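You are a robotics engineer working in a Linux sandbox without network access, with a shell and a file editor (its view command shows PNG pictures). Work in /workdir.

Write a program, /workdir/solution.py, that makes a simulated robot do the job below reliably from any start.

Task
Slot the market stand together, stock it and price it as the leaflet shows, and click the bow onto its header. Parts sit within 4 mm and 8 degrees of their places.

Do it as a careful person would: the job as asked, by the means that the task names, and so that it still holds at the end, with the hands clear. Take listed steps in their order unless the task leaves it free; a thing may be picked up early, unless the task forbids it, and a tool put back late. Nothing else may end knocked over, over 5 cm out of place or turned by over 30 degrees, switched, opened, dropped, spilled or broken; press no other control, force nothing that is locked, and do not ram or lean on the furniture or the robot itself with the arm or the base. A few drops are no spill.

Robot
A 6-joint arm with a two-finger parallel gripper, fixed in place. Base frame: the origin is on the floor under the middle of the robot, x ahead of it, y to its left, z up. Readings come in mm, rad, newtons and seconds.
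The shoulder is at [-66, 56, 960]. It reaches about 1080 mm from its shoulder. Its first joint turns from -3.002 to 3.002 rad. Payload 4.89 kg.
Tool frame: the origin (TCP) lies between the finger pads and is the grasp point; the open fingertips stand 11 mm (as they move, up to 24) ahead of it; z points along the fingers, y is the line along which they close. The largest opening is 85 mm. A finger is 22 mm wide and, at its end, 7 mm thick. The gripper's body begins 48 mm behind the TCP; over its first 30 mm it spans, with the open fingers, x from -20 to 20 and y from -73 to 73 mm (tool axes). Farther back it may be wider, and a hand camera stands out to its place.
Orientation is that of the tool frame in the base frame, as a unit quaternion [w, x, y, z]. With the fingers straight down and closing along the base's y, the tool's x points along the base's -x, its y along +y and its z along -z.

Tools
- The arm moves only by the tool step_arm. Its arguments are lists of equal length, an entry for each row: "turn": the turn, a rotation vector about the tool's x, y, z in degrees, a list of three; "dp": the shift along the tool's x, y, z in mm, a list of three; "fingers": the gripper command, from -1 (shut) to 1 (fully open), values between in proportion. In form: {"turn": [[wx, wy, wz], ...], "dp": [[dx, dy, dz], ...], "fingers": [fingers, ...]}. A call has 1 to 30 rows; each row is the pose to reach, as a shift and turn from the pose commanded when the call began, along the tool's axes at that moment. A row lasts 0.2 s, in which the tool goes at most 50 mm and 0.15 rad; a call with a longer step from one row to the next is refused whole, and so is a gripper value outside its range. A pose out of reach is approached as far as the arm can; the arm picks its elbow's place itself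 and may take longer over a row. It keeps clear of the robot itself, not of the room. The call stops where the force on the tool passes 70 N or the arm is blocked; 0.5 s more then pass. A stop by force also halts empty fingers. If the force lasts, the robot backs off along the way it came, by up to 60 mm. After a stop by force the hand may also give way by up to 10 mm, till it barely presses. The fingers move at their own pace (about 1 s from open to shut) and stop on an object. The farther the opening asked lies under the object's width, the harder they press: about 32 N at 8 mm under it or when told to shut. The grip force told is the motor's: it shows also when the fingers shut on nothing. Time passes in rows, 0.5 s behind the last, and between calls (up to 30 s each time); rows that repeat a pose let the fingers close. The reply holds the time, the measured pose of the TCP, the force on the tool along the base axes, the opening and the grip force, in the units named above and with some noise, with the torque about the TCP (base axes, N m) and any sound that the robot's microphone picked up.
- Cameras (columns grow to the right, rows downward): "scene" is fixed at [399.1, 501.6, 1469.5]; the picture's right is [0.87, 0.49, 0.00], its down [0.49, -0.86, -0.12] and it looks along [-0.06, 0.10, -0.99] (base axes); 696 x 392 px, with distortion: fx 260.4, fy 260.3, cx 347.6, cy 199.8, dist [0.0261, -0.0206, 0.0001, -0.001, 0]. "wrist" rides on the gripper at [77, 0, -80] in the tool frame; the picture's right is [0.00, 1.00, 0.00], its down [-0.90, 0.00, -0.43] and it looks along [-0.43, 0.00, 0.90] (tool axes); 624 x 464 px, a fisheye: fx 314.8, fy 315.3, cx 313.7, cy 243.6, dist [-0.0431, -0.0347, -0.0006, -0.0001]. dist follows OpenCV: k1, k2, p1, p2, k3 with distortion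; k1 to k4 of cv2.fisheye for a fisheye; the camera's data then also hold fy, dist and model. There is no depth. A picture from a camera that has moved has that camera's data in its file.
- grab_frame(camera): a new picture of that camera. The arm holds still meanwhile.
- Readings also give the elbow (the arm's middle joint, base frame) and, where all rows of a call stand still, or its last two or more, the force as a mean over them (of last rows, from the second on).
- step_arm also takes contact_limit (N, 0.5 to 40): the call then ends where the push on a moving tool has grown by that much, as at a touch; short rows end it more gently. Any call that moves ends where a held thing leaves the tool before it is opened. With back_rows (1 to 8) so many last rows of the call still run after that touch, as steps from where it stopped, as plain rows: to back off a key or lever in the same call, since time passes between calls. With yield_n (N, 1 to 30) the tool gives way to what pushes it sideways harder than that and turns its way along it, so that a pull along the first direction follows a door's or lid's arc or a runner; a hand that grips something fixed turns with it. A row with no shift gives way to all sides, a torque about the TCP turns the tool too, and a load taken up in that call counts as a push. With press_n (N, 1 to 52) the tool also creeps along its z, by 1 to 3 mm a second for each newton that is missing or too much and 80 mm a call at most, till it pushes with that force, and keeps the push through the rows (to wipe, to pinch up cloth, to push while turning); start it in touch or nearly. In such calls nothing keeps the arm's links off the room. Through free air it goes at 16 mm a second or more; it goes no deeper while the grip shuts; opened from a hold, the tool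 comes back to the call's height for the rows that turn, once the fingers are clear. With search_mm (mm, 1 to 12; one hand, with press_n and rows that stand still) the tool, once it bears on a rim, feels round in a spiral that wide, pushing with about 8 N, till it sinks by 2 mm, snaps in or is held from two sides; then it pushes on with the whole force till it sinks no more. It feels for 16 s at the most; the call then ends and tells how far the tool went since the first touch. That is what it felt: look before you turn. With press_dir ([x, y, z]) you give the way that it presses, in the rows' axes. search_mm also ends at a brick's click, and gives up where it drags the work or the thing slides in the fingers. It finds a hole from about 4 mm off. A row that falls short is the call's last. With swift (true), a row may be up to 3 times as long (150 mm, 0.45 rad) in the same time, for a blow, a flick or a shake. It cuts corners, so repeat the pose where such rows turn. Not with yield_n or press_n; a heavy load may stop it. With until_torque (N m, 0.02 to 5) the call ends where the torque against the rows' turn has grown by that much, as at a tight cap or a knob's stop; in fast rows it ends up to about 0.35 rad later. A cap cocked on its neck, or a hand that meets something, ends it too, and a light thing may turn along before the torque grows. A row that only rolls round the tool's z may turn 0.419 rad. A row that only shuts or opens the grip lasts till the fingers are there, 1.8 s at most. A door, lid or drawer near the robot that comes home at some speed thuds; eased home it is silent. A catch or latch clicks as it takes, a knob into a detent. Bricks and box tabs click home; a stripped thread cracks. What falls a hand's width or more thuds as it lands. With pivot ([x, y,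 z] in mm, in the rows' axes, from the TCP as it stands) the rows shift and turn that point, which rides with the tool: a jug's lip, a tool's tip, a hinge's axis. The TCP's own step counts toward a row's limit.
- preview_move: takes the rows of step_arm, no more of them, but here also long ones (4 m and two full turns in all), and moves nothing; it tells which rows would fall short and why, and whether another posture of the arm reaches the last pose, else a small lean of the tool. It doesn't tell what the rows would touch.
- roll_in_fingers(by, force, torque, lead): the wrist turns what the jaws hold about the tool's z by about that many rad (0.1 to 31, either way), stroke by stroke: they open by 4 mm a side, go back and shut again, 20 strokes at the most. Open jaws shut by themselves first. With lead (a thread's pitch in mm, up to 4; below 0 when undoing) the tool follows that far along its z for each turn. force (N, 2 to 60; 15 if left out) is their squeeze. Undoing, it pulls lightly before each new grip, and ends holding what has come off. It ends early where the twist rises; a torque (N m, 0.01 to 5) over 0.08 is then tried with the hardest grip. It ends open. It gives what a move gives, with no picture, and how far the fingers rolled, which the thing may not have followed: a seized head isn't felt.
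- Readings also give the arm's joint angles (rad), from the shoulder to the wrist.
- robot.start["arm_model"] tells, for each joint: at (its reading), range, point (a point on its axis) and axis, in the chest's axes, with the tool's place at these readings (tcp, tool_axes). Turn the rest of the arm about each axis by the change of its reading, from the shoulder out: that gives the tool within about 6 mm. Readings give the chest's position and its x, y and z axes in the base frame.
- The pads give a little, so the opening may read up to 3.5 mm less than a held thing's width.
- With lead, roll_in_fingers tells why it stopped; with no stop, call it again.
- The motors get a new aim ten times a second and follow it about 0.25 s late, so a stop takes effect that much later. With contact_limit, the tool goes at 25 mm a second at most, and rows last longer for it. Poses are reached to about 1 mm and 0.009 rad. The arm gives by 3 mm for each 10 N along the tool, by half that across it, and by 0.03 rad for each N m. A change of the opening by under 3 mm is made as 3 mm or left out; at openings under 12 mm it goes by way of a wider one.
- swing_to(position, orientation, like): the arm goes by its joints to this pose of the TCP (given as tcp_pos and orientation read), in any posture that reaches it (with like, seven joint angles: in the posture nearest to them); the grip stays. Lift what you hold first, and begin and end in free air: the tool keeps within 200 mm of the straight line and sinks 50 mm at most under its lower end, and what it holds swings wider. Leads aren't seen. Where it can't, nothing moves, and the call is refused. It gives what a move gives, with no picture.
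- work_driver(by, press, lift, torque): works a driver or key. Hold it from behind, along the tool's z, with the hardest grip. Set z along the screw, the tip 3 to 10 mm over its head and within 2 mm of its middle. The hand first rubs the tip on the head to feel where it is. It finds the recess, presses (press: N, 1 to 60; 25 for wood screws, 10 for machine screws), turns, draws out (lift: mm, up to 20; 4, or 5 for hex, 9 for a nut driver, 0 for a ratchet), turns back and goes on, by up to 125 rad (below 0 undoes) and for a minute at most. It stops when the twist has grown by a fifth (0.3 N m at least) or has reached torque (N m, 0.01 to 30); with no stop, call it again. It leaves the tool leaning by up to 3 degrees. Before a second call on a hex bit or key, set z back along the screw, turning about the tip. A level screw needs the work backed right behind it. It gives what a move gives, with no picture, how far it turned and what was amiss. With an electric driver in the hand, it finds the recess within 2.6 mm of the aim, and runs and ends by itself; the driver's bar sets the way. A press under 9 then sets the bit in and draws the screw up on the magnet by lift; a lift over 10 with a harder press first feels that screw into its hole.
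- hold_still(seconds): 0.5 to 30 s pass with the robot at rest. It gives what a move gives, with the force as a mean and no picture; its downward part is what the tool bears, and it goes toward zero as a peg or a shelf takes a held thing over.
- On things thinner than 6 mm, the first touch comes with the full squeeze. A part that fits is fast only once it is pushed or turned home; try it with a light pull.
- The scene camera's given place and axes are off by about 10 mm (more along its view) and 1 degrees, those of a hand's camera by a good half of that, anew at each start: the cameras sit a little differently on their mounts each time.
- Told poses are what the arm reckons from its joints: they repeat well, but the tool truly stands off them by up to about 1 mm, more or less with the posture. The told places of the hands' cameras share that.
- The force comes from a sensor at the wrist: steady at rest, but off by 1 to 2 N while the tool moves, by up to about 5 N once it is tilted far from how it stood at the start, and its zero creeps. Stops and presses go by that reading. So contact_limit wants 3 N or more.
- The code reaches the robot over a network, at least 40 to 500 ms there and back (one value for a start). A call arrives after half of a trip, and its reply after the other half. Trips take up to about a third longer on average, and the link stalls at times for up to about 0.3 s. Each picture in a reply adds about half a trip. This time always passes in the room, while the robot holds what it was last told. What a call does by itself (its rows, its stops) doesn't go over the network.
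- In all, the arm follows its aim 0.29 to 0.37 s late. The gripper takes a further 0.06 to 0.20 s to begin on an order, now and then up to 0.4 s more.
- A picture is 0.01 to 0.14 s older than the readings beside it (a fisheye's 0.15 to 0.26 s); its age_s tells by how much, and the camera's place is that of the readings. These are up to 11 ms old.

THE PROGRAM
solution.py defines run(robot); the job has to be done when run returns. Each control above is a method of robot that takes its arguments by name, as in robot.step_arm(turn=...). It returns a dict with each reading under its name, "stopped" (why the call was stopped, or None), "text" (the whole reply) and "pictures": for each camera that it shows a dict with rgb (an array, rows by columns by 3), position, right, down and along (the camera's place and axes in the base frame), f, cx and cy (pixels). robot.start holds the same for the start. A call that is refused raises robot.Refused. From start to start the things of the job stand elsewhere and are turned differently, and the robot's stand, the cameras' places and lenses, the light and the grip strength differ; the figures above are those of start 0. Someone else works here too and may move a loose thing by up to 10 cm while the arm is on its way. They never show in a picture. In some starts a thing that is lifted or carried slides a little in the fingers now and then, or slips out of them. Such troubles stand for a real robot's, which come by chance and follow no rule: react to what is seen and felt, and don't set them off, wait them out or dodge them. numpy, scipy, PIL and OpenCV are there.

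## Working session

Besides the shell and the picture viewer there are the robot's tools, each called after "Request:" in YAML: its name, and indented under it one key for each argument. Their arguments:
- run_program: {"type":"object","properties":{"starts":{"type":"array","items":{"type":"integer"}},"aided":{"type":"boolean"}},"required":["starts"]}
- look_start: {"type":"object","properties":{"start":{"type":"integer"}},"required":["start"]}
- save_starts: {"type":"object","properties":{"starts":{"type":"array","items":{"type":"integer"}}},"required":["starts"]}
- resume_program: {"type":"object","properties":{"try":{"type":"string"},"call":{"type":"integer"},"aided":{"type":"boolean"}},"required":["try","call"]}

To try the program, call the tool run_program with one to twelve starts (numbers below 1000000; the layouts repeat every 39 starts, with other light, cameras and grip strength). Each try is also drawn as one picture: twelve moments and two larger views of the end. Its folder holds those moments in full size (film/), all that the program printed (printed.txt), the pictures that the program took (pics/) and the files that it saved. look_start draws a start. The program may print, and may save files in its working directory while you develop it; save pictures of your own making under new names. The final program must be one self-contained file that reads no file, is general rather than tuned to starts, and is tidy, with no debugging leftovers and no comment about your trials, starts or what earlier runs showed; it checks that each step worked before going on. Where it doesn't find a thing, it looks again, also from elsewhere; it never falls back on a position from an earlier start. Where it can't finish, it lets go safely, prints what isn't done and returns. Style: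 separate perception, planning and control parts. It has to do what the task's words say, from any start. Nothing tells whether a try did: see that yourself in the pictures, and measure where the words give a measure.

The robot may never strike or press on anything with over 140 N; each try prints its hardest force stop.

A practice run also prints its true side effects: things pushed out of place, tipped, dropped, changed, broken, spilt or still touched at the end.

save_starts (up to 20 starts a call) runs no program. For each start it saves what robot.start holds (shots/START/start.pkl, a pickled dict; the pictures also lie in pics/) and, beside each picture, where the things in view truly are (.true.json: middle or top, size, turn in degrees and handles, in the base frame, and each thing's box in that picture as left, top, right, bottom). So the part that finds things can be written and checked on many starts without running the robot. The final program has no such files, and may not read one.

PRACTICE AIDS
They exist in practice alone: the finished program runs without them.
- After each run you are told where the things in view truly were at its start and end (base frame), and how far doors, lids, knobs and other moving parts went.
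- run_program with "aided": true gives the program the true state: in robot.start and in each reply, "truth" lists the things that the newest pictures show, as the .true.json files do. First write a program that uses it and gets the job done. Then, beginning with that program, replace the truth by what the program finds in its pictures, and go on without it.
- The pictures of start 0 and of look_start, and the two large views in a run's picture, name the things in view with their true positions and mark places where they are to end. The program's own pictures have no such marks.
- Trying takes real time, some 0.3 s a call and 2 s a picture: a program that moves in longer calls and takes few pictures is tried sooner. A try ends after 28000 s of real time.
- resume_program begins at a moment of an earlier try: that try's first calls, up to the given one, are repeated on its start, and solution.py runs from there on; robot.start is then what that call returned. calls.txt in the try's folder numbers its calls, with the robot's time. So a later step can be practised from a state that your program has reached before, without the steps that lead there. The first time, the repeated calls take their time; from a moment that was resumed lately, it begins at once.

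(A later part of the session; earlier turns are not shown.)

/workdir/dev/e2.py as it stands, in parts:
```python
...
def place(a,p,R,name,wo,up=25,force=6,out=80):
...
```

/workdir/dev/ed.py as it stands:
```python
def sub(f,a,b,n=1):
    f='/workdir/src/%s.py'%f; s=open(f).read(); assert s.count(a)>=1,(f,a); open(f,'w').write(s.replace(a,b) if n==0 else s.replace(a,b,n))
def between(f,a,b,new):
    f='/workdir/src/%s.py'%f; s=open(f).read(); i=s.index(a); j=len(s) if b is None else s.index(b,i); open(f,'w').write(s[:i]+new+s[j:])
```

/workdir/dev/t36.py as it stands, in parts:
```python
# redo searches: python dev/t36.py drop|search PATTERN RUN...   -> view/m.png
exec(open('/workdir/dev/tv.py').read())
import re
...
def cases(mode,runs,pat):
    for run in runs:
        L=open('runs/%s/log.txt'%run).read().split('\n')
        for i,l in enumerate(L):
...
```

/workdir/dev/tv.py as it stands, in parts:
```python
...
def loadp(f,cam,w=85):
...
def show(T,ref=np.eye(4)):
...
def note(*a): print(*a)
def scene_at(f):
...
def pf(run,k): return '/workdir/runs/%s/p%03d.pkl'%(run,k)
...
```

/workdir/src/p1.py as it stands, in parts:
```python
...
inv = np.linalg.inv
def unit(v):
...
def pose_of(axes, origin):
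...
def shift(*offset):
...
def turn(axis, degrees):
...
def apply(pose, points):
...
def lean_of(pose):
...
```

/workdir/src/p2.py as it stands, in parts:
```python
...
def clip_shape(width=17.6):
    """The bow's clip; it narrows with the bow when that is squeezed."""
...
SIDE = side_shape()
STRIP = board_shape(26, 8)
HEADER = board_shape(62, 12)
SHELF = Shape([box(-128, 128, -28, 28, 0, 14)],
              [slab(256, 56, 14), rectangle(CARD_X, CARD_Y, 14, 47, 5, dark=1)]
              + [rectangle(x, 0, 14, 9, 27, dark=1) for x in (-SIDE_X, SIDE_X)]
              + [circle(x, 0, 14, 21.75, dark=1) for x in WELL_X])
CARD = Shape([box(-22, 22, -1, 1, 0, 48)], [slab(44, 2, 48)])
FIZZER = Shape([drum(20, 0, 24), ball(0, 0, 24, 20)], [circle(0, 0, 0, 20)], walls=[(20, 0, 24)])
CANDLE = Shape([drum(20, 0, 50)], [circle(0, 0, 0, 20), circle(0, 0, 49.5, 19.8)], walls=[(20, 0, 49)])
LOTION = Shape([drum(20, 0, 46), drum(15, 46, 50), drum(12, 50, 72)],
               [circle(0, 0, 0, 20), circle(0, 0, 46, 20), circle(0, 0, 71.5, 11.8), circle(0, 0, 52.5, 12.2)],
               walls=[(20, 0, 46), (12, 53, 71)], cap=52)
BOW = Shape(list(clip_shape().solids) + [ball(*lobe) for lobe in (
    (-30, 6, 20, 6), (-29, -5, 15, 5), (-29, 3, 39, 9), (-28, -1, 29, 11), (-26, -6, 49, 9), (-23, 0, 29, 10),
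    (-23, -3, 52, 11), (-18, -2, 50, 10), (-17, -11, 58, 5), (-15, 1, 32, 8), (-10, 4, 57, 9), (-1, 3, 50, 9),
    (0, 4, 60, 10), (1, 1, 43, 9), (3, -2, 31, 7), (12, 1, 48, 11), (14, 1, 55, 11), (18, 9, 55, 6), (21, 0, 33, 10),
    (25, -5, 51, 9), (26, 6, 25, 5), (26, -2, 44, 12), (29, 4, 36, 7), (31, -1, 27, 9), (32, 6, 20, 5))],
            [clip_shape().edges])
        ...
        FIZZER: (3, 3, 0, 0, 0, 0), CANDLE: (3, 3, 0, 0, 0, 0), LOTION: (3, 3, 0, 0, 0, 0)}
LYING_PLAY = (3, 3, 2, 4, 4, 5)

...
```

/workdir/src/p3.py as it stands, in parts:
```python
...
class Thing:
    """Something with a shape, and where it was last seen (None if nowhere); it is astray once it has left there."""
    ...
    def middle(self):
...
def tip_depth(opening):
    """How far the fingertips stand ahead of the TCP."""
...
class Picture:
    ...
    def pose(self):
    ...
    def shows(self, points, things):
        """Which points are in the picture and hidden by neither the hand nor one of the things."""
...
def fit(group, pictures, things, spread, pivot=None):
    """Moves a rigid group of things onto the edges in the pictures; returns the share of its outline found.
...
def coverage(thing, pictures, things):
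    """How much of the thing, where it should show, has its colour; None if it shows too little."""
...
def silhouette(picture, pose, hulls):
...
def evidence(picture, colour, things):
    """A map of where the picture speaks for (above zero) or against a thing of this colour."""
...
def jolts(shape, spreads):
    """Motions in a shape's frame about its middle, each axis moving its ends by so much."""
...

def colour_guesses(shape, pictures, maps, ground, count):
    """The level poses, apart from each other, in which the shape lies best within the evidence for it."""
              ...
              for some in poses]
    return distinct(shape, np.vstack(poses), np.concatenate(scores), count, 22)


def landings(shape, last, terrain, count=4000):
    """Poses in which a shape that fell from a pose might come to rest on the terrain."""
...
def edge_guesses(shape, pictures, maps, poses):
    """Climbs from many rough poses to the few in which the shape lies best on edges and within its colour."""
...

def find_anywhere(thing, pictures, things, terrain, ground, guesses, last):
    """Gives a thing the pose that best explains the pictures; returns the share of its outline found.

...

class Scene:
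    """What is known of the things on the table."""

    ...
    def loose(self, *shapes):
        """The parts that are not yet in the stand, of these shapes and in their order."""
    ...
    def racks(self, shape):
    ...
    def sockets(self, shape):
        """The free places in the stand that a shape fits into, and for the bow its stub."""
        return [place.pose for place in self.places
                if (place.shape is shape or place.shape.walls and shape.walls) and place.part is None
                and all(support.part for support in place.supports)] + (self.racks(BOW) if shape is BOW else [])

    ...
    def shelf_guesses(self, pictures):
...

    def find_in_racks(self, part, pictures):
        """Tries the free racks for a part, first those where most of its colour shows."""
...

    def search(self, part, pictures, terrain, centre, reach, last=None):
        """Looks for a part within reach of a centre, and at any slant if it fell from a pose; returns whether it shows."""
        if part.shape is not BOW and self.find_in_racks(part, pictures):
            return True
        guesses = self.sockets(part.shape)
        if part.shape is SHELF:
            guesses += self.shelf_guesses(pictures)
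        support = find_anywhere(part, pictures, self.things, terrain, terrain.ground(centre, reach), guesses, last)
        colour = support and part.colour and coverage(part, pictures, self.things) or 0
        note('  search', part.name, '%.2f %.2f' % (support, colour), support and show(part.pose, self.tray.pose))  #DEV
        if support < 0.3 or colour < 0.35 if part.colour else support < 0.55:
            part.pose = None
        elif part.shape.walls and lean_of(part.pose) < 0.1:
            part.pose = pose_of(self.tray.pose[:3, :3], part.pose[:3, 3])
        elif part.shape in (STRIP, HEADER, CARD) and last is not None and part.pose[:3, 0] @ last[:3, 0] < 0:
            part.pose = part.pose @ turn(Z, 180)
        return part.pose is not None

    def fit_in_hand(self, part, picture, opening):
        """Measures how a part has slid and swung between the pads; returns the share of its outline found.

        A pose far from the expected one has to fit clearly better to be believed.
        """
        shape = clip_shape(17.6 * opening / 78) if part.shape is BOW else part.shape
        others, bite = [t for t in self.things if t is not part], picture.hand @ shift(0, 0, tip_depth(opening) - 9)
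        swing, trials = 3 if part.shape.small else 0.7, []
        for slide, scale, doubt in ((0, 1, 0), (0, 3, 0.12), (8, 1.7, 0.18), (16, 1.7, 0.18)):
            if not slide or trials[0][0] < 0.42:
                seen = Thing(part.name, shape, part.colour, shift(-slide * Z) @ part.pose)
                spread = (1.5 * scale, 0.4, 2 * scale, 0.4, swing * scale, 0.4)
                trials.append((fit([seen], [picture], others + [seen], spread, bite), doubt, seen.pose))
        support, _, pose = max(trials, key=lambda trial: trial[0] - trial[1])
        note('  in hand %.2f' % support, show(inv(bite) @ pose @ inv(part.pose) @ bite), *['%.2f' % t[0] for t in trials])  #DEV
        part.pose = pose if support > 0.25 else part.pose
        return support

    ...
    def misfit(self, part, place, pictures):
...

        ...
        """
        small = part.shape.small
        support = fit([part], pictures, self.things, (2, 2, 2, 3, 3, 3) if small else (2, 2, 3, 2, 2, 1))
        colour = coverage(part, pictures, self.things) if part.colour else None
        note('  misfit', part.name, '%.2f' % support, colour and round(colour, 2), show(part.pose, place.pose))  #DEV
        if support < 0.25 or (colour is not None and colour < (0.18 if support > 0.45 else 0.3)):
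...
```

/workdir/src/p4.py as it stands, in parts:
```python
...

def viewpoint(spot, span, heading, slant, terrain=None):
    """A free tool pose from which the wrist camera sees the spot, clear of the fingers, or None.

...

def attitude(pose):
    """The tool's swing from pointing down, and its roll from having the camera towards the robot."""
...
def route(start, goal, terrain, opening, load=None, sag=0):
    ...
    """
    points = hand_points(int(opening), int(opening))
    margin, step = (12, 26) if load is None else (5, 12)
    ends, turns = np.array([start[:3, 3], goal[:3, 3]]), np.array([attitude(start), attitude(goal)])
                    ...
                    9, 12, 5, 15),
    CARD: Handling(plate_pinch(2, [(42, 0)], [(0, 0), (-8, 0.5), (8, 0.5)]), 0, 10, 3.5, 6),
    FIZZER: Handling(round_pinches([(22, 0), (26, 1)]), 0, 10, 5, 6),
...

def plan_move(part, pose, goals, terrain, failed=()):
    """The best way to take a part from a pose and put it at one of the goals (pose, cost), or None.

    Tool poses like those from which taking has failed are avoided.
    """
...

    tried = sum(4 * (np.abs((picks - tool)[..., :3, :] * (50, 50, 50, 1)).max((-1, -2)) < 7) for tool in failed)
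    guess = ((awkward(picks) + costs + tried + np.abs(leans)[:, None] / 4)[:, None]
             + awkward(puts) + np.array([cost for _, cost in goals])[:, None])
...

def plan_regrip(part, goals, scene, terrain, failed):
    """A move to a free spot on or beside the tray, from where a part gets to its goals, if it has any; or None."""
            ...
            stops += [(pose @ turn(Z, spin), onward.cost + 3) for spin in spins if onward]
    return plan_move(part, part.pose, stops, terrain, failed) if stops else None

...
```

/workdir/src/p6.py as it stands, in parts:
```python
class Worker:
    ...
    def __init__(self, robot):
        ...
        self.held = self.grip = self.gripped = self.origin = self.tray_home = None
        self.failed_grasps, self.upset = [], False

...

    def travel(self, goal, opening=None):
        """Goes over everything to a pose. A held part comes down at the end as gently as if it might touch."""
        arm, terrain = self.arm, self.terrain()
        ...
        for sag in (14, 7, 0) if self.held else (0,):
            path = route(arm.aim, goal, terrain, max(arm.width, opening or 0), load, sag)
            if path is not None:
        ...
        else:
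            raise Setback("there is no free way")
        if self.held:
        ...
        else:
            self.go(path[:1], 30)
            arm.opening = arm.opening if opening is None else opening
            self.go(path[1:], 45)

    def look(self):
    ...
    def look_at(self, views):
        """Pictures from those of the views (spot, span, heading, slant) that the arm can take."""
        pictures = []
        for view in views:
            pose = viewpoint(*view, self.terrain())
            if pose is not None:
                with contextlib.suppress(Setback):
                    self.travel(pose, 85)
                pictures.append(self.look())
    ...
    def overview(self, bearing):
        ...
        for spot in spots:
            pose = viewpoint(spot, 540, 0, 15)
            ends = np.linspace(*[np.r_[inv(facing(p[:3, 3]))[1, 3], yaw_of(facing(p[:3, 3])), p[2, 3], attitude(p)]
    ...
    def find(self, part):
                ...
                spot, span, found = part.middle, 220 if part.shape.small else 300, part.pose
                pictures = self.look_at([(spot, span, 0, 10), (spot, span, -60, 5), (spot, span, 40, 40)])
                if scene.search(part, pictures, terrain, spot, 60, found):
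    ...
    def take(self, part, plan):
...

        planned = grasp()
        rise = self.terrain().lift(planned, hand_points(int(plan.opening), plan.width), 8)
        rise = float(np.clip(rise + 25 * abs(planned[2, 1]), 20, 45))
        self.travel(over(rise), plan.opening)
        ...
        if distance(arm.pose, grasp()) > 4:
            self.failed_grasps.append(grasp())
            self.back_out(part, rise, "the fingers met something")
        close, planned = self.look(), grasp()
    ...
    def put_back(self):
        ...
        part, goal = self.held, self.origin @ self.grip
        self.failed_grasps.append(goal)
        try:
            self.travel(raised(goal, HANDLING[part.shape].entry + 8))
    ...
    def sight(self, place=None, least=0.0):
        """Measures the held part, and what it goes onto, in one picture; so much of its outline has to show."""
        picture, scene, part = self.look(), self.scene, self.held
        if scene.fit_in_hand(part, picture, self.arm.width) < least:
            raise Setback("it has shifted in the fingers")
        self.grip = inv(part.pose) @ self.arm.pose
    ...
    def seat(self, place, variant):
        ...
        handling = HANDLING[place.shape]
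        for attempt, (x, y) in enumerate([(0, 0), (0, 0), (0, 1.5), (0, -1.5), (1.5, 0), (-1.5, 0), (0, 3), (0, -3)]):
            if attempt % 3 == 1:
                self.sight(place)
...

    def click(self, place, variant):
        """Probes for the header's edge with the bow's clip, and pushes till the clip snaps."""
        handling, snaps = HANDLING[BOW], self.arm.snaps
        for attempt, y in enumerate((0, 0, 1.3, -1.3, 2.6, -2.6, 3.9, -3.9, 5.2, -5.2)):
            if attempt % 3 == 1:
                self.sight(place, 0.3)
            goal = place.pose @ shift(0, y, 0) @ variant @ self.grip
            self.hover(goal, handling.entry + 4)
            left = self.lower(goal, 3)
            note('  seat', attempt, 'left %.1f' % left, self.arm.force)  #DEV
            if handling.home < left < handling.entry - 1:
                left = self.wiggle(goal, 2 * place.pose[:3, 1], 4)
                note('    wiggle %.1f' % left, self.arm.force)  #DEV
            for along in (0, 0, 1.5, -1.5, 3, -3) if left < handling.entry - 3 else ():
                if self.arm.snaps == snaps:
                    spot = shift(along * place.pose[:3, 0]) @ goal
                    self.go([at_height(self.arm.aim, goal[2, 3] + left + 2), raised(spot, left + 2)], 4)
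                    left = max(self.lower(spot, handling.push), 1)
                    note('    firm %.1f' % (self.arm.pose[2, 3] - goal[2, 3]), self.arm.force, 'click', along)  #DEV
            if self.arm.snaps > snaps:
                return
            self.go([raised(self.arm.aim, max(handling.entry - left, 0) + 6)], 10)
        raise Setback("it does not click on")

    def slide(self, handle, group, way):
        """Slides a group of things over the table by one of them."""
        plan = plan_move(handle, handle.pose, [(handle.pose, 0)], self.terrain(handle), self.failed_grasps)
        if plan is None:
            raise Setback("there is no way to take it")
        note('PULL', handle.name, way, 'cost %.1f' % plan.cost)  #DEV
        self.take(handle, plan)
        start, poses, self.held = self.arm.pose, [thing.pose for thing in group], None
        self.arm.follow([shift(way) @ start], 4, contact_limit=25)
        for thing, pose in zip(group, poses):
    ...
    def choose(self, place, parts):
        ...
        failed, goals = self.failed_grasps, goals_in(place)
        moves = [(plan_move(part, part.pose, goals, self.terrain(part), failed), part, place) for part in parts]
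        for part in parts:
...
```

View /workdir/view/m.png

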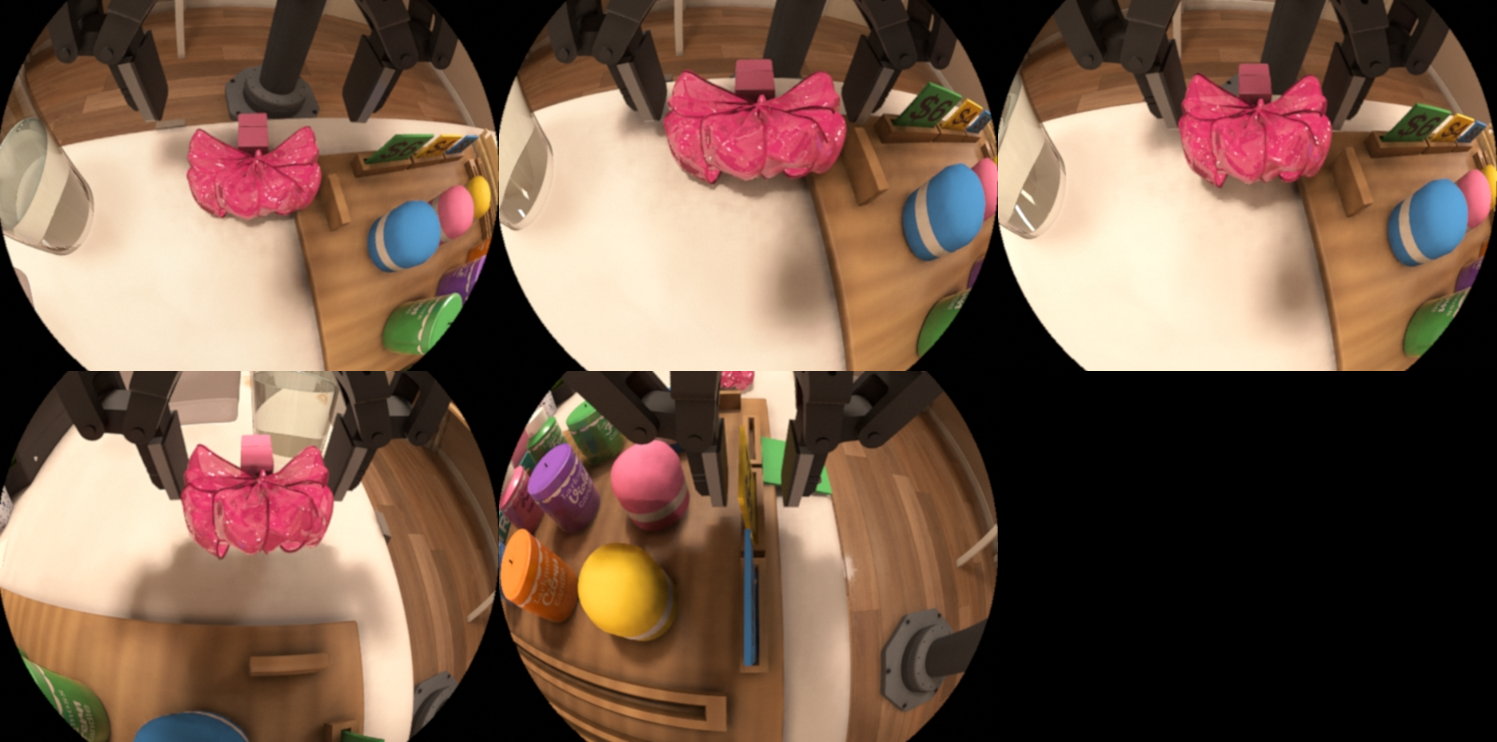

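```bash
cd /workdir; sed -n '/FILL header/,/no free way/p' runs/040_start4126/log.txt | cut -c1-200 | grep -v confirm; python - <<'EOF'
exec(open('/workdir/dev/tv.py').read())
import re
L=open('runs/040_start4126/log.txt').read(); k=int(re.findall(r'pic (\d+)',L[:L.index('no free way')])[-1])
c=scene_at(pf('040_start4126',k)); p=loadp(pf('040_start4126',k),c.camera); t=next(x for x in c.parts if x.shape is HEADER); pl=c.places[-2]
T=Terrain(c.base,c.tray,[x for x in c.things if x is not t]); plan=plan_move(t,t.pose,goals_in(pl),T)
g=t.pose@leaning(plan.lean)@plan.grip; T=Terrain(c.base,c.tray,c.things)
print(plan.cost,[posture(x)[0] for x in (g,raised(g,20),raised(g,45),shift(45*way_out(t.pose@plan.grip))@g,p.hand)],T.lift(g,hand_points(30,6),8))
for r in (20,30,45):
    goal=raised(g,r); print(r,route(p.hand,goal,T,85) is None,T.lift(goal,hand_points(85,85),12),T.arm_lift(goal),[round(float(posture(raised(goal,h))[0])) for h in (0,10,20,40,60,100)])
print(show(t.pose,c.base.pose),attitude(g))
EOF
```

```text
FILL header after call 714
pulls header [(100.0, 0, 0), (105.0, 0, 25), (17.3, 0, 50), (20.7, 0, 80)]
PULL tray [-35.2 -35.5  -0. ] cost 0.3
   pic 135 call 718 t 1021.1
   pic 136 call 722 t 1024.4
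  gripped tray 12.1 [ 0.3 -0.1 -0.7] [ 0.3  0.  -0.1]
   pic 137 call 730 t 1036.7
   pic 138 call 734 t 1041.3
  pulled 0.7580665349960327 [ -0.1 -50.6  -0. ] [0.  0.  0.1] [-0.5 -1.  -0. ] [0.  0.  0.1]
MOVE header cost 7.3 [-66.   0.  38.] 6 30.452846326765346 [  7.  39. 101.] 
SET header there is no free way
7.38231429898228 [array(10.54), array(8.48), array(5.21), array(5.24), array(114.09)] 21.119435549778814
20 True 44.23607748978111 -85.99859074353583 [8, 7, 6, 3, -1, -9]
30 True 34.23607748978111 -95.99859074353583 [7, 6, 4, 1, -3, -11]
45 True 19.23607748978111 -110.99859074353583 [5, 4, 2, -2, -6, -15]
[301.91 142.48   8.  ] [0.04 0.   0.18] [-0.79 40.37 79.52]
```

```bash
cd /workdir; for r in 3999 4365; do sed -n '/FILL bow/,/final review/p' runs/040_start$r/log.txt | grep -E "pic|in hand|search|MOVE|SET|confirm bow" | sed 's/call.*//' | tr -s ' ' | awk '/^ pic/{printf "\n%s",$0; next}{printf " %s",$0}' | grep -v "^ pic [0-9]* $" | cut -c1-200 | head -22; done
```

```text
 MOVE bow cost 0.1 [ 0. 0. 29.] 0 85 [ 0. -0. 7.] 
 pic 143   confirm bow 0.59 0.98 [3.6 0.3 0. ] [-0.1 -0.2 0. ]
 pic 144   confirm bow 0.58 0.99 [ 0.3 -0.3 -0. ] [0. 0.1 0. ]  confirm bow 0.57 0.98 [-0.1 0.1 0. ] [-0. 0. 0.]
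 pic 145   in hand 0.61 [ 0. 0.4 -0.7] [-0.1 0.9 0.1] 0.61 0.63
 pic 146   in hand 0.49 [1.7 0.5 2.6] [-0.2 0.5 0.1] 0.49 0.47
 pic 147   in hand 0.53 [ 0.1 -0.1 -0.2] [-0. -1.9 0. ] 0.53 0.56
 pic 148   in hand 0.57 [ 0.5 -0. 0.2] [-0.1 -0.7 0. ] 0.57 0.58
 pic 149   in hand 0.57 [ 0.3 0.2 -0.4] [-0.2 0.4 0. ] 0.57 0.60 SET bow it does not click on
 pic 152   search bow 0.60 0.98 [ 123.8 -112.2 16. ] [ 2. 0.1 90.6]
 pic 155   search bow 0.56 0.98 [ 123. -112.3 16.1] [ 2.9 0.9 89.9] MOVE bow cost 0.2 [ 0. -2. 29.] 0 85 [10. -1. 7.] 
 pic 156   confirm bow 0.58 0.98 [ 0.3 1.3 -0.1] [-0.1 0.5 0.2]
 pic 157   confirm bow 0.50 0.98 [ 0.1 -0. 0. ] [ 0. 0. -0.1]  confirm bow 0.54 0.98 [-0.1 0.1 0. ] [-0. 0.1 -0. ]
 pic 158   in hand 0.66 [0.2 0.4 0.1] [-0.1 -2.3 0. ] 0.66 0.68
 pic 159   in hand 0.79 [ 0.4 -0.2 0.1] [ 0.1 -0.4 -0. ] 0.79 0.79
 pic 160   confirm bow 0.56 1.0 [-0.2 -0.1 0. ] [ 0. -0. -0.]

 pic 120   search bow 0.50 0.99 [ 176.2 -179.7 9.5] [-79.1 -29.1 35.2]
 pic 122   search bow 0.49 0.99 [ 176.3 -179.9 9.7] [-76.6 -29.7 34.9] MOVE bow cost 1.8 [ 0. 6. 31.] 0.0 85 [ 39. -10. 14.] 
 pic 123   confirm bow 0.49 0.98 [ 0.2 0. -0.2] [ 0.2 -1. 1.3]
 pic 124   confirm bow 0.45 0.99 [-0.6 0.2 0. ] [0.1 1.5 0.7]  confirm bow 0.45 0.98 [ 0.2 0.2 -0.2] [ 0.3 -0.4 0.3]
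 pic 125   in hand 0.57 [0.8 0.3 1.1] [-0.2 0.1 0.1] 0.57 0.65
 pic 126   in hand 0.72 [ 4.1 -0. -2.8] [-0. -7.5 -0. ] 0.59 0.72
 pic 127   in hand 0.72 [ 0.1 -0.1 -0.7] [ 0. -0.1 -0. ] 0.72 0.72
 pic 128   in hand 0.70 [ 0. 0. -0.4] [-0. -0.4 0. ] 0.70 0.72
 pic 129   in hand 0.72 [ 0.3 -0. -0.2] [-0. -0.2 -0. ] 0.72 0.71 SET bow it does not click on
 pic 131   search bow 0.50 0.99 [ 175. -183.4 13.3] [-88.6 -23.7 33.5]
 pic 133   search bow 0.50 0.98 [ 176.5 -180. 2.9] [-61.8 -29.2 31.6] MOVE bow cost 2.1 [ 0. 8. 34.] 0.0 85 [ 58. -15. 14.] 
 pic 134   confirm bow 0.49 0.93 [0.3 0.5 1. ] [-0.2 1.4 -1. ]
 pic 135   confirm bow 0.45 0.88 [-0.5 0.1 0.3] [ 0.2 1.2 -0.1]  confirm bow 0.45 0.9 [ 0.3 -0. -0. ] [ 0.2 -0.5 0.1]
 pic 136   in hand 0.57 [-0.5 -0.4 -0.1] [ 0.1 0. -0.2] 0.57 0.52
 pic 137   in hand 0.59 [ 0.9 -0.4 -1. ] [ 0.1 0.9 -0.2] 0.59 0.64
 pic 138   in hand 0.68 [ 0.1 -0.1 -0.7] [ 0. 0.6 -0.1] 0.68 0.70
 pic 139   in hand 0.71 [-0. 0.1 -0.4] [ 0. 0.2 -0. ] 0.71 0.71
 pic 140   in hand 0.66 [0.1 0.2 0. ] [-0. -0. 0.] 0.66 0.64 SET bow it does not click on
 pic 142   search bow 0.50 0.98 [ 177.3 -178.8 3.8] [ 31.5 -79.8 -116.2]
 pic 144   search bow 0.49 1.00 [ 177.1 -180.7 7.3] [-71.3 -23.6 41.2] MOVE bow cost 1.7 [ 0. 7. 32.] 0.0 85 [ 49. -12. 14.] 
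 pic 145   confirm bow 0.48 0.98 [-0.1 1.4 -0.1] [ 1.5 0.3 -0.8]
```

```bash
cd /workdir; R=55 C=4 W=375 python dev/crop.py "040_start3999:145:bow:145" "040_start3999:147:bow" "040_start3999:149:bow" "040_start3999:159:bow" "040_start4365:121:bow:123" "040_start4365:122:bow:123" "040_start4365:125:bow" "040_start4365:127:bow" "040_start4365:132:bow:134" "040_start4365:133:bow:134" "040_start4365:136:bow" "040_start4365:139:bow"
```

```text
(no output)
```

View /workdir/view/m.png

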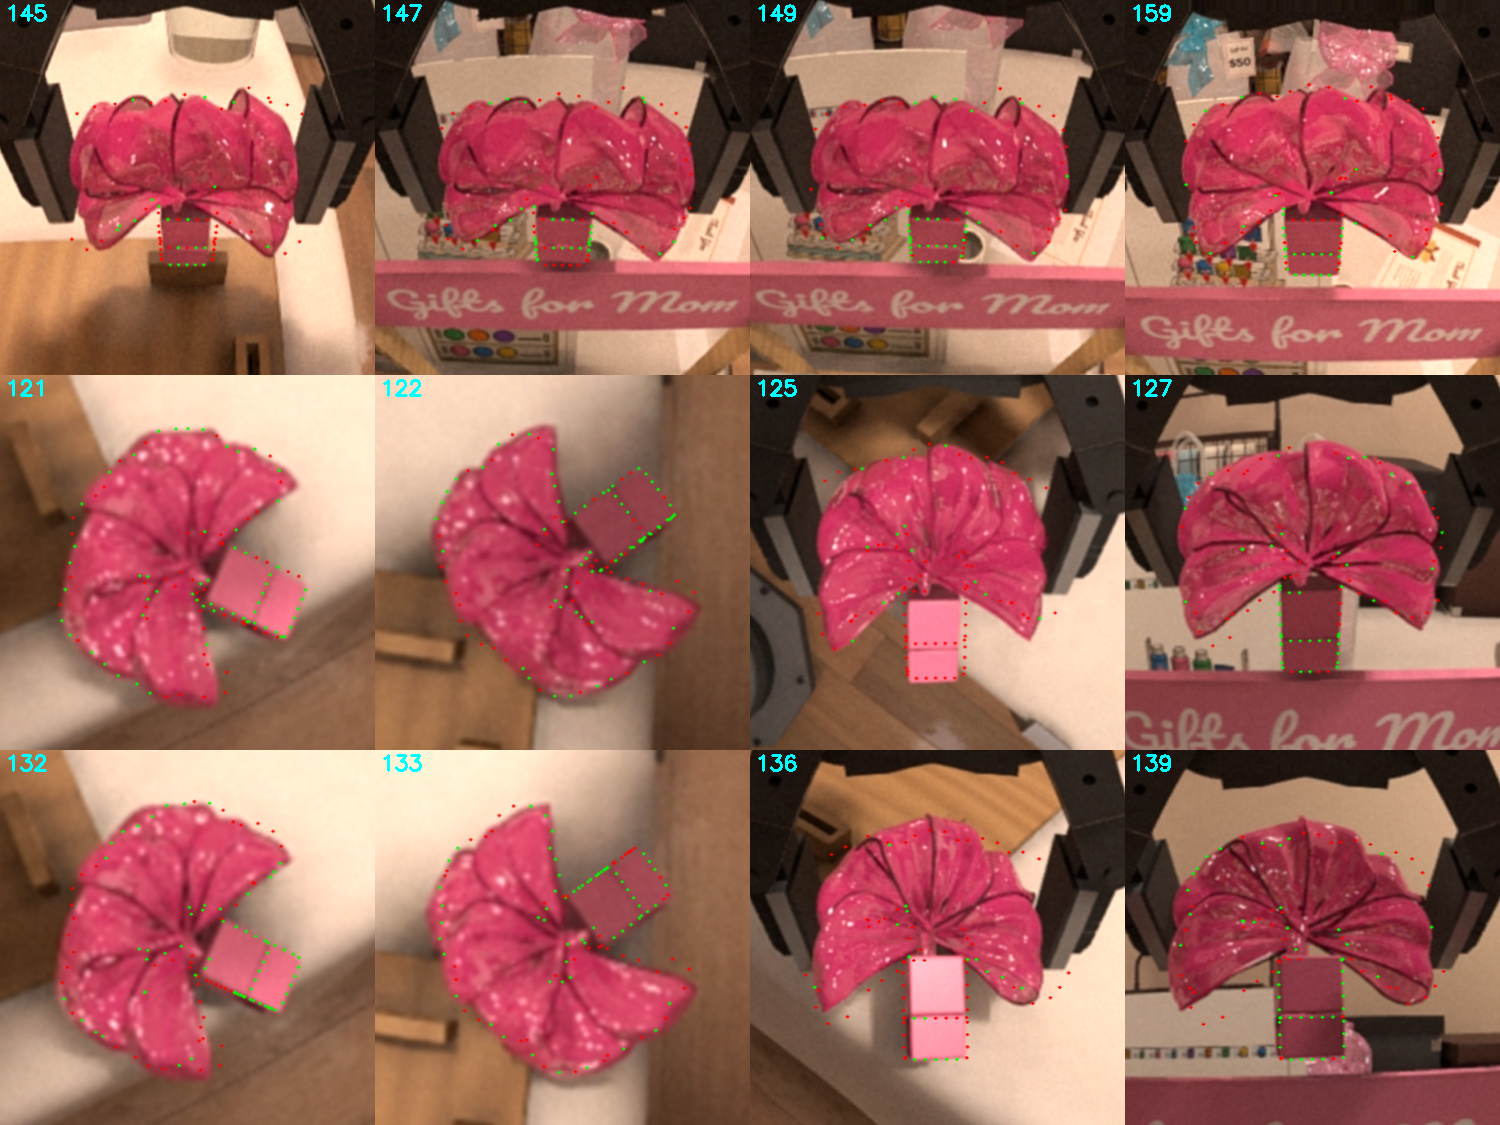

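```bash
cd /workdir; cat > /tmp/e5.py <<'EOF'
exec(open('/workdir/dev/ed.py').read())
between('p3','def find_anywhere','class Scene:','''class Hunt:
    """Tries poses for a thing and keeps the one that explains the pictures best, with the share of its outline found."""

    def __init__(self, thing, pictures, things):
        self.thing, self.pictures, self.things = thing, pictures, things
        self.others = [other for other in things if other is not thing]
        self.maps = [evidence(picture, thing.colour, self.others) for picture in pictures if thing.colour]
        self.merit, self.support, self.pose = 0, 0.0, thing.pose

    def attempt(self, poses, spread=None, favour=1.0):
        thing = self.thing
        for thing.pose in poses:
            support = fit([thing], self.pictures, self.things, thing.play if spread is None else spread)
            if self.maps:
                explained = sum(image[silhouette(picture, thing.pose, thing.shape.hulls)].sum()
                                for picture, image in zip(self.pictures, self.maps))
            else:
                spots = apply(thing.pose, thing.shape.spots)
                explained = max(picture.shows(spots, self.others).mean() for picture in self.pictures) > 0.6
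            if favour * support * explained > self.merit:
                self.merit, self.support, self.pose = favour * support * explained, support, thing.pose
        thing.pose = self.pose

    def hop(self):
        """Tries all sorts of slants near the best pose so far."""
        random, shape = np.random.default_rng(0), self.thing.shape
        for tip in (12, 9, 6, 4):
            self.attempt([self.pose @ turn(Z, yaw * (shape is BOW))
                          @ jolts(shape, random.standard_normal(6) * (3, 3, 3, tip, tip, tip)) for yaw in (0, 180) * 5],
                         (4, 4, 4, 6, 6, 6))


''')
between('p3','    def find_in_racks','    def fit_in_hand','''    def search(self, part, pictures, terrain, centre, reach, last=None):
        """Looks for a part within reach of a centre, and at any slant if it fell from a pose; returns whether it shows."""
        part.pose, shape = None, part.shape
        hunt, guesses = Hunt(part, pictures, self.things), self.sockets(shape) + self.racks(shape)
        hunt.attempt(guesses, favour=1.2)
        if last is not None or not guesses or shape.small or hunt.support < 0.3:
            if hunt.maps:
                guesses = colour_guesses(shape, pictures, hunt.maps, terrain.ground(centre, reach))
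                hunt.attempt([pose for pose in guesses if lean_of(pose) < 1], favour=1.2)
                hunt.attempt([pose for pose in guesses if lean_of(pose) > 1], FALLEN_PLAY)
            elif shape is SHELF:
                guesses = self.shelf_guesses(pictures)
        if last is not None:
            hunt.attempt([last], FALLEN_PLAY)
            if not shape.small:
                rough = np.array([last, *guesses, *landings(shape, last, terrain)])
                hunt.attempt(edge_guesses(shape, pictures, hunt.maps, rough), (4, 4, 4, 5, 3, 2))
            elif hunt.support:
                hunt.hop()
        colour = hunt.support and part.colour and coverage(part, pictures, self.things) or 0
        note('  search', part.name, '%.2f %.2f' % (hunt.support, colour), hunt.support and show(part.pose, self.tray.pose))  #DEV
        if hunt.support < 0.3 or (colour < 0.35 if part.colour else last is not None and hunt.support < 0.55):
            part.pose = None
        elif shape.walls and lean_of(part.pose) < 0.1:
            part.pose = pose_of(self.tray.pose[:3, :3], part.pose[:3, 3])
        elif shape in (STRIP, HEADER, CARD) and last is not None and part.pose[:3, 0] @ last[:3, 0] < 0:
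            part.pose = part.pose @ turn(Z, 180)
        return part.pose is not None

''')
sub('p3','''def colour_guesses(shape, pictures, maps, ground, count):''','''def colour_guesses(shape, pictures, maps, ground):''')
sub('p3','np.concatenate(scores), count, 22)','np.concatenate(scores), 10 if shape is BOW else 5, 22)')
sub('p3','''    if slanted''','''    if slanted''') if False else None
sub('p3','''                (self.racks(BOW) if shape is BOW else [])''','') if False else None
sub('p3','''                and all(support.part for support in place.supports)] + (self.racks(BOW) if shape is BOW else [])''','''                and all(support.part for support in place.supports)]''')
sub('p3','"""The free places in the stand that a shape fits into, and for the bow its stub."""','"""The free places in the stand that a shape fits into."""')
sub('p3','''            self.attempt([self.pose @ turn(Z, yaw * (shape is BOW))
                          @ jolts(shape, random.standard_normal(6) * (3, 3, 3, tip, tip, tip)) for yaw in (0, 180) * 5],
                         (4, 4, 4, 6, 6, 6))''','''            steps = jolts(shape, random.standard_normal((10, 6)) * (3, 3, 3, tip, tip, tip))
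            flips = np.array([turn(Z, 180 * (shape is BOW and k % 2)) for k in range(10)])
            self.attempt(self.pose @ flips @ steps, FALLEN_PLAY)''')
sub('p2','LYING_PLAY = (3, 3, 2, 4, 4, 5)','LYING_PLAY, FALLEN_PLAY = (3, 3, 1, 2, 2, 4), (4, 4, 4, 6, 6, 6)')
between('p3','''        small = part.shape.small
''','''        colour = coverage(part, pictures, self.things) if part.colour else None
        note('  misfit''','''        small, hunt = part.shape.small, Hunt(part, pictures, self.things)
        hunt.attempt([part.pose], (2, 2, 2, 3, 3, 3) if small else (2, 2, 3, 2, 2, 1), favour=1.3)
        if small and hunt.support < 0.55:
            hunt.hop()
        support = hunt.support
''')
between('p3','''        shape = clip_shape(17.6''','''        support, _, pose = max(trials''','''        shape = clip_shape(17.6 * opening / 78) if part.shape is BOW else part.shape
        others, bite = [t for t in self.things if t is not part], picture.hand @ shift(0, 0, tip_depth(opening) - 9)
        swing, trials = 3 if part.shape.small else 0.7, []
        for slide, scale, doubt in ((0, 1, 0), (0, 3, 0.12), (8, 1.7, 0.18), (16, 1.7, 0.18)):
            if not slide or trials[0][0] < 0.42:
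                seen = Thing(part.name, shape, part.colour, shift(-slide * Z) @ part.pose)
                spread = (1.5 * scale, 0.4, 2 * scale, 0.4, swing * scale, 0.4)
                support = fit([seen], [picture], others + [seen], spread, bite)
                risen = not shape.small and seen.middle[2] > part.middle[2] + 2.5
                trials.append((0 if risen else support, doubt, seen.pose))
''')
sub('p3','''        A pose far from the expected one has to fit clearly better to be believed.
''','''        A pose far from the expected one has to fit clearly better to be believed, and boards don't slide upwards.
''')
# planning
between('p4','def viewpoint','def attitude(','''def viewpoint(terrain, spot, span, heading, slant, swing=0):
    """A free tool pose from which the wrist camera sees the spot, clear of the fingers, or None.

    The camera keeps as near as it can to this distance and this slant from the robot's side.
    It is swung out to the right, and rolled by heading.
    """
    changes = sorted(itertools.product(range(-30, 50, 5), (1, 0.85, 1.2, 0.7, 1.5), (1, 0.6)),
                     key=lambda change: abs(change[0]) + 60 * abs(change[1] - 1) + 50 * (1 - change[2]))
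    for more, scale, share in changes:
        pose = (facing(spot) @ turn(X, slant + more) @ turn(Y, share * swing) @ turn(Z, heading + 180)
                @ shift(0, 0, scale * span) @ turn(X, 170) @ inv(CAMERA_IN_TOOL))
        if posture(pose)[0] > 15 and (terrain is None or (
                terrain.arm_lift(pose) < -10 and terrain.lift(pose, hand_points(85, 0), 15) < 0)):
            return pose
    return None


''')
sub('p4','''    points = hand_points(int(opening), int(opening))
    margin''','''    points = np.vstack([hand_points(int(opening), int(opening)), np.linspace(-Y, Y, 7) * opening / 2 + tip_depth(opening) * Z])
    margin''')
sub('p4','CARD: Handling(plate_pinch(2, [(42, 0)], [(0, 0), (-8, 0.5), (8, 0.5)]), 0, 10, 3.5, 6)','CARD: Handling(plate_pinch(2, [(42, 0)], [(0, 0), (-8, 0.5), (8, 0.5)]), 0, 10, 4.5, 6)')
# control
sub('p6','viewpoint(*view, self.terrain())','viewpoint(self.terrain(), *view)')
sub('p6','viewpoint(spot, 540, 0, 15)','viewpoint(None, spot, 540, 0, 15)')
sub('p6','(spot, span, heading, slant) that','(as viewpoint takes them) that')
sub('p6','max(arm.width, opening or 0), load, sag)','min(arm.width, opening or 85), load, sag)')
sub('p6','''            self.go(path[:1], 30)
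            arm.opening = arm.opening if opening is None else opening
            self.go(path[1:], 45)
''','''            change = 1 if opening < arm.width else -1
            self.go(path[:change], 45)
            if abs(opening - arm.opening) > 1:
                arm.set_fingers(opening)
            self.go(path[change:], 45)
''')
sub('p6','''"""Goes over everything to a pose. A held part comes down at the end as gently as if it might touch."""''','''"""Goes over everything to a pose, with the fingers at the narrower of their two openings.

        A held part comes down at the end as gently as if it might touch.
        """''')
sub('p6','def travel(self, goal, opening=None):','def travel(self, goal, opening=85):')
sub('p6','min(arm.width, opening or 85)','min(arm.width, opening)')
sub('p6','self.travel(pose, 85)','self.travel(pose)')
sub('p6','''[(spot, span, 0, 10), (spot, span, -60, 5), (spot, span, 40, 40)])''','''[(spot, span, 0, 5), (spot, span, 0, 10, -35), (spot, span, 0, 45),
                                         (spot, span, 0, 10, 35)])''')
sub('p6','''        planned = grasp()
        rise =''','''        planned = grasp()
        self.tried.append(planned)
        rise =''')
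sub('p6','''            self.failed_grasps.append(grasp())
''','',0)
sub('p6','''        self.failed_grasps.append(goal)
''','')
sub('p6','failed_grasps','tried',0)
sub('p6','failed, goals = self.tried, goals_in(place)','goals = goals_in(place)')
sub('p6','self.terrain(part), failed)','self.terrain(part), self.tried)',0)
sub('p6','''        if scene.fit_in_hand(part, picture, self.arm.width) < least:''','''        if part.shape is not CARD and scene.fit_in_hand(part, picture, self.arm.width) < least:''')
sub('p6','''        """Measures the held part, and what it goes onto, in one picture; so much of its outline has to show."""''','''        """Measures the held part, and what it goes onto, in one picture; so much of its outline has to show.

        A card shows only its edge, which tells nothing.
        """''')
between('p6','''        for attempt, (x, y) in enumerate([(0, 0), (0, 0)''','''            if attempt % 3 == 1:''','''        across = [(0, 1.5), (0, -1.5)] + ([(3, 0), (-3, 0), (6, 0), (-6, 0)] if place.shape is CARD else
                                          [(1.5, 0), (-1.5, 0), (0, 3), (0, -3)])
        for attempt, (x, y) in enumerate([(0, 0), (0, 0), *across]):
''')
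between('p6','    def click(self','    def slide(','''    def click(self, place, variant):
        """Probes for the header's edge with the bow's clip, and pushes till the clip snaps.

        A picture tells least along its line of sight, so a clip that touches early is taken to be farther along that.
        """
        arm, handling, snaps = self.arm, HANDLING[BOW], self.arm.snaps
        for attempt, y in enumerate((0, 0, 0, 1.3, -1.3, 2.6, -2.6, 3.9, -3.9, 5.2, -5.2)):
            if attempt % 3 == 2:
                self.sight(place, 0.3)
            goal = place.pose @ shift(0, y, 0) @ variant @ self.grip
            self.hover(goal, handling.entry + 4)
            left = self.lower(goal, 3)
            note('  seat', attempt, 'left %.1f' % left, self.arm.force)  #DEV
            sight = unit((self.held.pose - arm.pose @ CAMERA_IN_TOOL)[:3, 3])
            if left > handling.entry + 1.5 and sight[2] < -0.4:
                self.grip = inv(shift(sight * (handling.entry - left) / sight[2]) @ self.held.pose) @ arm.pose
            elif handling.home < left < handling.entry - 1:
                left = self.wiggle(goal, 2 * place.pose[:3, 1], 4)
                note('    wiggle %.1f' % left, self.arm.force)  #DEV
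            x = tip = 0
            for change in (0, 0, 1, -1, 2, -2) if left < handling.entry - 2 else ():
                if arm.snaps == snaps:
                    x, tip = (x, 10 * change) if left > 4.5 else (1.5 * change, tip)
                    spot = place.pose @ shift(x, y, 3) @ turn(X, tip) @ shift(0, 0, -3) @ variant @ self.grip
                    self.go([raised(arm.aim, 2), raised(spot, left + 2)], 4)
                    left = max(self.lower(spot, handling.push), 1)
                    note('    firm %.1f' % (self.arm.pose[2, 3] - spot[2, 3]), self.arm.force, 'click', x, tip)  #DEV
            if arm.snaps > snaps:
                return
            self.go([raised(arm.aim, max(handling.entry - left, 0) + 6)], 10)
        raise Setback("it does not click on")

''')
sub('p4','''def plan_move(part, pose, goals, terrain, failed=()):''','''def plan_move(part, pose, goals, terrain, tried=()):''')
sub('p4','Tool poses like those from which taking has failed are avoided.','Tool poses like those that have been tried in vain are avoided.')
sub('p4','tried = sum(4 * (np.abs((picks - tool)[..., :3, :] * (50, 50, 50, 1)).max((-1, -2)) < 7) for tool in failed)','again = sum(3 * (np.abs((picks - tool)[..., :3, :] * (50, 50, 50, 1)).max((-1, -2)) < 7) for tool in tried)')
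sub('p4','costs + tried +','costs + again +')
sub('p4','scene, terrain, failed):','scene, terrain, tried):')
sub('p4','stops, terrain, failed)','stops, terrain, tried)')
EOF
python /tmp/e5.py; grep -n "failed" src/*.py; cat > dev/t37.py <<'EOF'
# redo the survey's searches and the misfits of runs
exec(open('/workdir/dev/tv.py').read())
import re
notes=[]; note=lambda *a:notes.append(a)
for run in sys.argv[2:]:
    L=open('runs/%s/log.txt'%run).read().split('\n')
    if sys.argv[1]=='survey':
        n=[int(x.split()[1]) for x in L[:next(i for i,l in enumerate(L) if l.startswith('FILL'))] if x.startswith('   pic')][-1]
        c=scene_at(pf(run,n+1)); old=[t.pose for t in c.parts]; P=[loadp(pf(run,j),c.camera) for j in range(n-8,n-1)]; t0=time.time()
        for t in c.loose(SIDE,HEADER,STRIP,CARD,BOW,CANDLE,FIZZER,LOTION): t.pose=None
        for t in c.loose(SIDE,STRIP,HEADER): t.pose=c.racks(t.shape)[0]
        T=Terrain(c.base,c.tray,c.things[:3]); o=''
        for t in c.loose(SIDE,HEADER,STRIP,CARD,BOW,CANDLE,FIZZER,LOTION):
            ok=c.search(t,P[:3]+P[3:]*(t.shape is SIDE),T,c.tray.middle,260); p=old[c.parts.index(t)]
            if not ok or p is None or np.linalg.norm(t.middle-apply(p,t.shape.middle))>1.5 or abs(lean_of(p)-lean_of(t.pose))>4: o+=' | %s %s %s'%(t.name,notes[-1][2],ok and p is not None and show(t.pose,p))
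        print(run,'%.0fs'%(time.time()-t0),re.sub(' +',' ',o),flush=True)
    else:
        rev=False;o=''
        for i,l in enumerate(L):
            if l.startswith('   pic'): k=int(l.split()[1])
            rev=l.startswith('final') or rev and not l.startswith('FILL')
            m=re.match(r'  misfit ([a-z ]+) (\d\.\d+)',l)
            if m and float(m[2])<.55 and re.search('card|fizzer|candle|lotion|bow',m[1]):
                c=scene_at(pf(run,k)); t=next(t for t in c.parts if t.name==m[1]); pl=next(p for p in c.places if p.name==m[1]); P=[loadp(pf(run,j),c.camera) for j in range(k-2*rev,k+1)]
                c.track_stand(P,1+rev); r=c.misfit(t,pl,P)
                if r is None or r>.7: o+=' | %d %s %s>%s %s'%(k,m[1],m[2],notes[-1][2],r and round(r,1))
                else: o+='.'
        print(run,o,flush=True)
EOF
python dev/t37.py survey $(cd runs; ls -d 040_* 038_*) & python dev/t37.py misfit $(cd runs; ls -d 040_* 038_*) > /tmp/o2; wait; cat /tmp/o2
```

```text
src/p6.py:460:        """Gets a fitting part into a place; returns why that failed, else None."""
038_start2340 8s  | yellow card 0.21 0.67 False | green card 0.26 0.79 False
038_start2380 8s  | green card 0.32 0.84 [ 27.17 106.38 9.98] [ 25. 119.42 112.31] | bow 0.43 0.91 [ 0.67 -3.86 -3.91] [-7.88 -1.8 3.32] | green candle 0.61 0.73 [-12.03 71.78 0. ] [ 0. 0. -0.] | green lotion 0.00 0.00 False
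038_start2422 8s  | yellow card 0.23 0.58 False | green card 0.31 0.69 [ 30.77 162.79 7.56] [ 89.66 -20.11 -19.57] | bow 0.49 0.94 [-1. -0.66 -1.3 ] [ 0.25 2. -0.95] | green candle 0.33 0.54 [ 2.26 72.18 0. ] [0. 0. 0.] | green lotion 0.00 0.00 False
038_start2462 8s  | yellow card 0.34 0.63 [-33.21 83.8 1.15] [ -41.08 -101.03 102.42] | yellow fizzer 0.18 0.00 False | blue lotion 0.17 0.87 False
038_start2502 8s 
038_start2542 8s  | green card 0.30 0.82 False
038_start2582 8s  | yellow card 0.19 0.62 False | blue lotion 0.06 0.84 False
038_start2623 8s  | yellow card 0.24 0.62 False | green card 0.32 0.80 [ 16.61 116.58 6.65] [-88.11 14.83 -14.09] | green candle 0.51 0.60 [-0.16 65.64 0. ] [0. 0. 0.] | green lotion 0.00 0.00 False
038_start2664 8s  | green card 0.29 0.78 False
038_start2704 8s  | green card 0.34 0.79 [ 29.67 162.12 7.93] [ -15.51 -120.32 116.65] | green candle 0.56 0.67 [-0.38 65.53 0. ] [ 0. 0. -0.] | green lotion 0.00 0.00 False
038_start2744 7s  | green card 0.31 0.77 [ 18.59 114.11 7.39] [ 15.66 119.9 122.91] | bow 0.55 0.95 [ 0.41 0.73 -0.01] [-1.13 0.84 -0.03] | green candle 0.58 0.67 [-0.15 65.45 0. ] [ 0. 0. -0.] | green lotion 0.00 0.00 False
038_start2785 8s  | green card 0.33 0.80 [ 13.44 115.05 7.1 ] [ 18.52 118.28 118.6 ] | blue card 0.38 0.69 [115.97 55.51 1.23] [-71.83 62.42 -59.17] | green candle 0.58 0.71 [-0.29 65.77 0. ] [0. 0. 0.] | blue fizzer 0.36 0.68 [-132.28 148.57 18.67] [88.76 18.38 18.16] | blue lotion 0.00 0.00 False | green lotion 0.00 0.00 False
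040_start3917 7s  | green card 0.32 0.81 [ 14.85 117.43 8.15] [-87.73 18.15 -16.31] | green candle 0.57 0.70 [-0.41 65.56 0. ] [ 0. 0. -0.] | green lotion 0.00 0.00 False
040_start3957 8s 
040_start3999 8s  | green card 0.35 0.81 [ 32.57 156.42 5.62] [ -21.95 -114.63 113.94] | green candle 0.58 0.65 [-0.5 65.65 0. ] [ 0. 0. -0.] | green lotion 0.00 0.00 False
040_start4040 7s  | yellow card 0.21 0.68 False | green card 0.30 0.78 False
040_start4080 9s  | yellow card 0.30 0.65 False | green card 0.33 0.79 [ 28.85 161.67 7.12] [ 90.46 -9.35 -13.21] | green candle 0.56 0.67 [-0.1 65.85 0. ] [0. 0. 0.] | green lotion 0.00 0.00 False
040_start4126 9s 
040_start4166 8s  | green card 0.31 0.75 [ 14.01 114.53 8.57] [ 33.88 110.89 110.11] | green candle 0.59 0.76 [25.55 70.66 0. ] [0. 0. 0.] | green lotion 0.00 0.00 False
040_start4206 8s  | bow 0.52 0.96 [-0.67 -5.46 1.75] [-12.28 -0.13 -1.89]
040_start4247 9s  | yellow card 0.24 0.61 False | green card 0.31 0.76 [ 14.12 114.95 7.56] [ 27.83 115.69 114.4 ] | green candle 0.56 0.63 [-0.21 66.04 0. ] [ 0. 0. -0.] | blue lotion 0.30 0.46 False | green lotion 0.00 0.00 False
040_start4288 8s  | green card 0.35 0.81 [ 55.15 154.88 5.08] [ -8.32 -118.54 120.52] | blue card 0.33 0.71 [161.42 69.35 2.11] [-57.38 -83.99 82.85] | green candle 0.60 0.70 [-25.31 68.84 0. ] [ 0. 0. -0.] | blue fizzer 0.44 0.72 [-124.46 131.62 0. ] [ 0. 0. -0.] | blue lotion 0.00 0.00 False | green lotion 0.00 0.00 False
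040_start4291 8s  | bow 0.57 0.99 [ 1.56 13.49 -0.72] [12.87 -2.4 -2.38]
040_start4365 8s  | green card 0.30 0.80 [ 19.11 115.35 6.92] [-86.92 11.8 -6.52] | green candle 0.55 0.68 [-0.12 65.54 0. ] [ 0. 0. -0.] | green lotion 0.00 0.00 False
038_start2340 ......
038_start2380 ..
038_start2422 ..
038_start2462 .. | 125 yellow card 0.53>0.53 1.1
038_start2502 . | 81 pink lotion 0.52>0.38 1.1.
038_start2542 .. | 92 green lotion 0.41>0.55 1.1 | 117 bow 0.50>0.40 3.1. | 120 green card 0.54>0.54 0.7
038_start2582 .......
038_start2623 ....
038_start2664  | 88 pink lotion 0.52>0.00 None..
038_start2704 ..
038_start2744 ...
038_start2785 ...
040_start3917 ... | 134 yellow card 0.47>0.67 1.1 | 137 yellow card 0.48>0.72 0.9
040_start3957 ......
040_start3999  | 105 pink lotion 0.51>0.38 3.2.
040_start4040 ... | 129 green card 0.34>0.84 1.5.. | 151 green card 0.42>0.57 1.5.
040_start4080 ...
040_start4126 .......
040_start4166 . | 94 pink lotion 0.52>0.34 4.2....
040_start4206  | 83 blue lotion 0.48>0.63 1.4... | 127 green card 0.54>0.54 0.9
040_start4247  | 82 blue lotion 0.54>0.41 3.1 | 87 pink lotion 0.51>0.41 1.2..
040_start4288 ..
040_start4291 .... | 130 yellow card 0.53>0.73 1.1.
040_start4365 . | 108 green card 0.35>0.79 1.7. | 152 yellow card 0.51>0.51 1.1 | 152 green card 0.39>0.64 1.7.
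```

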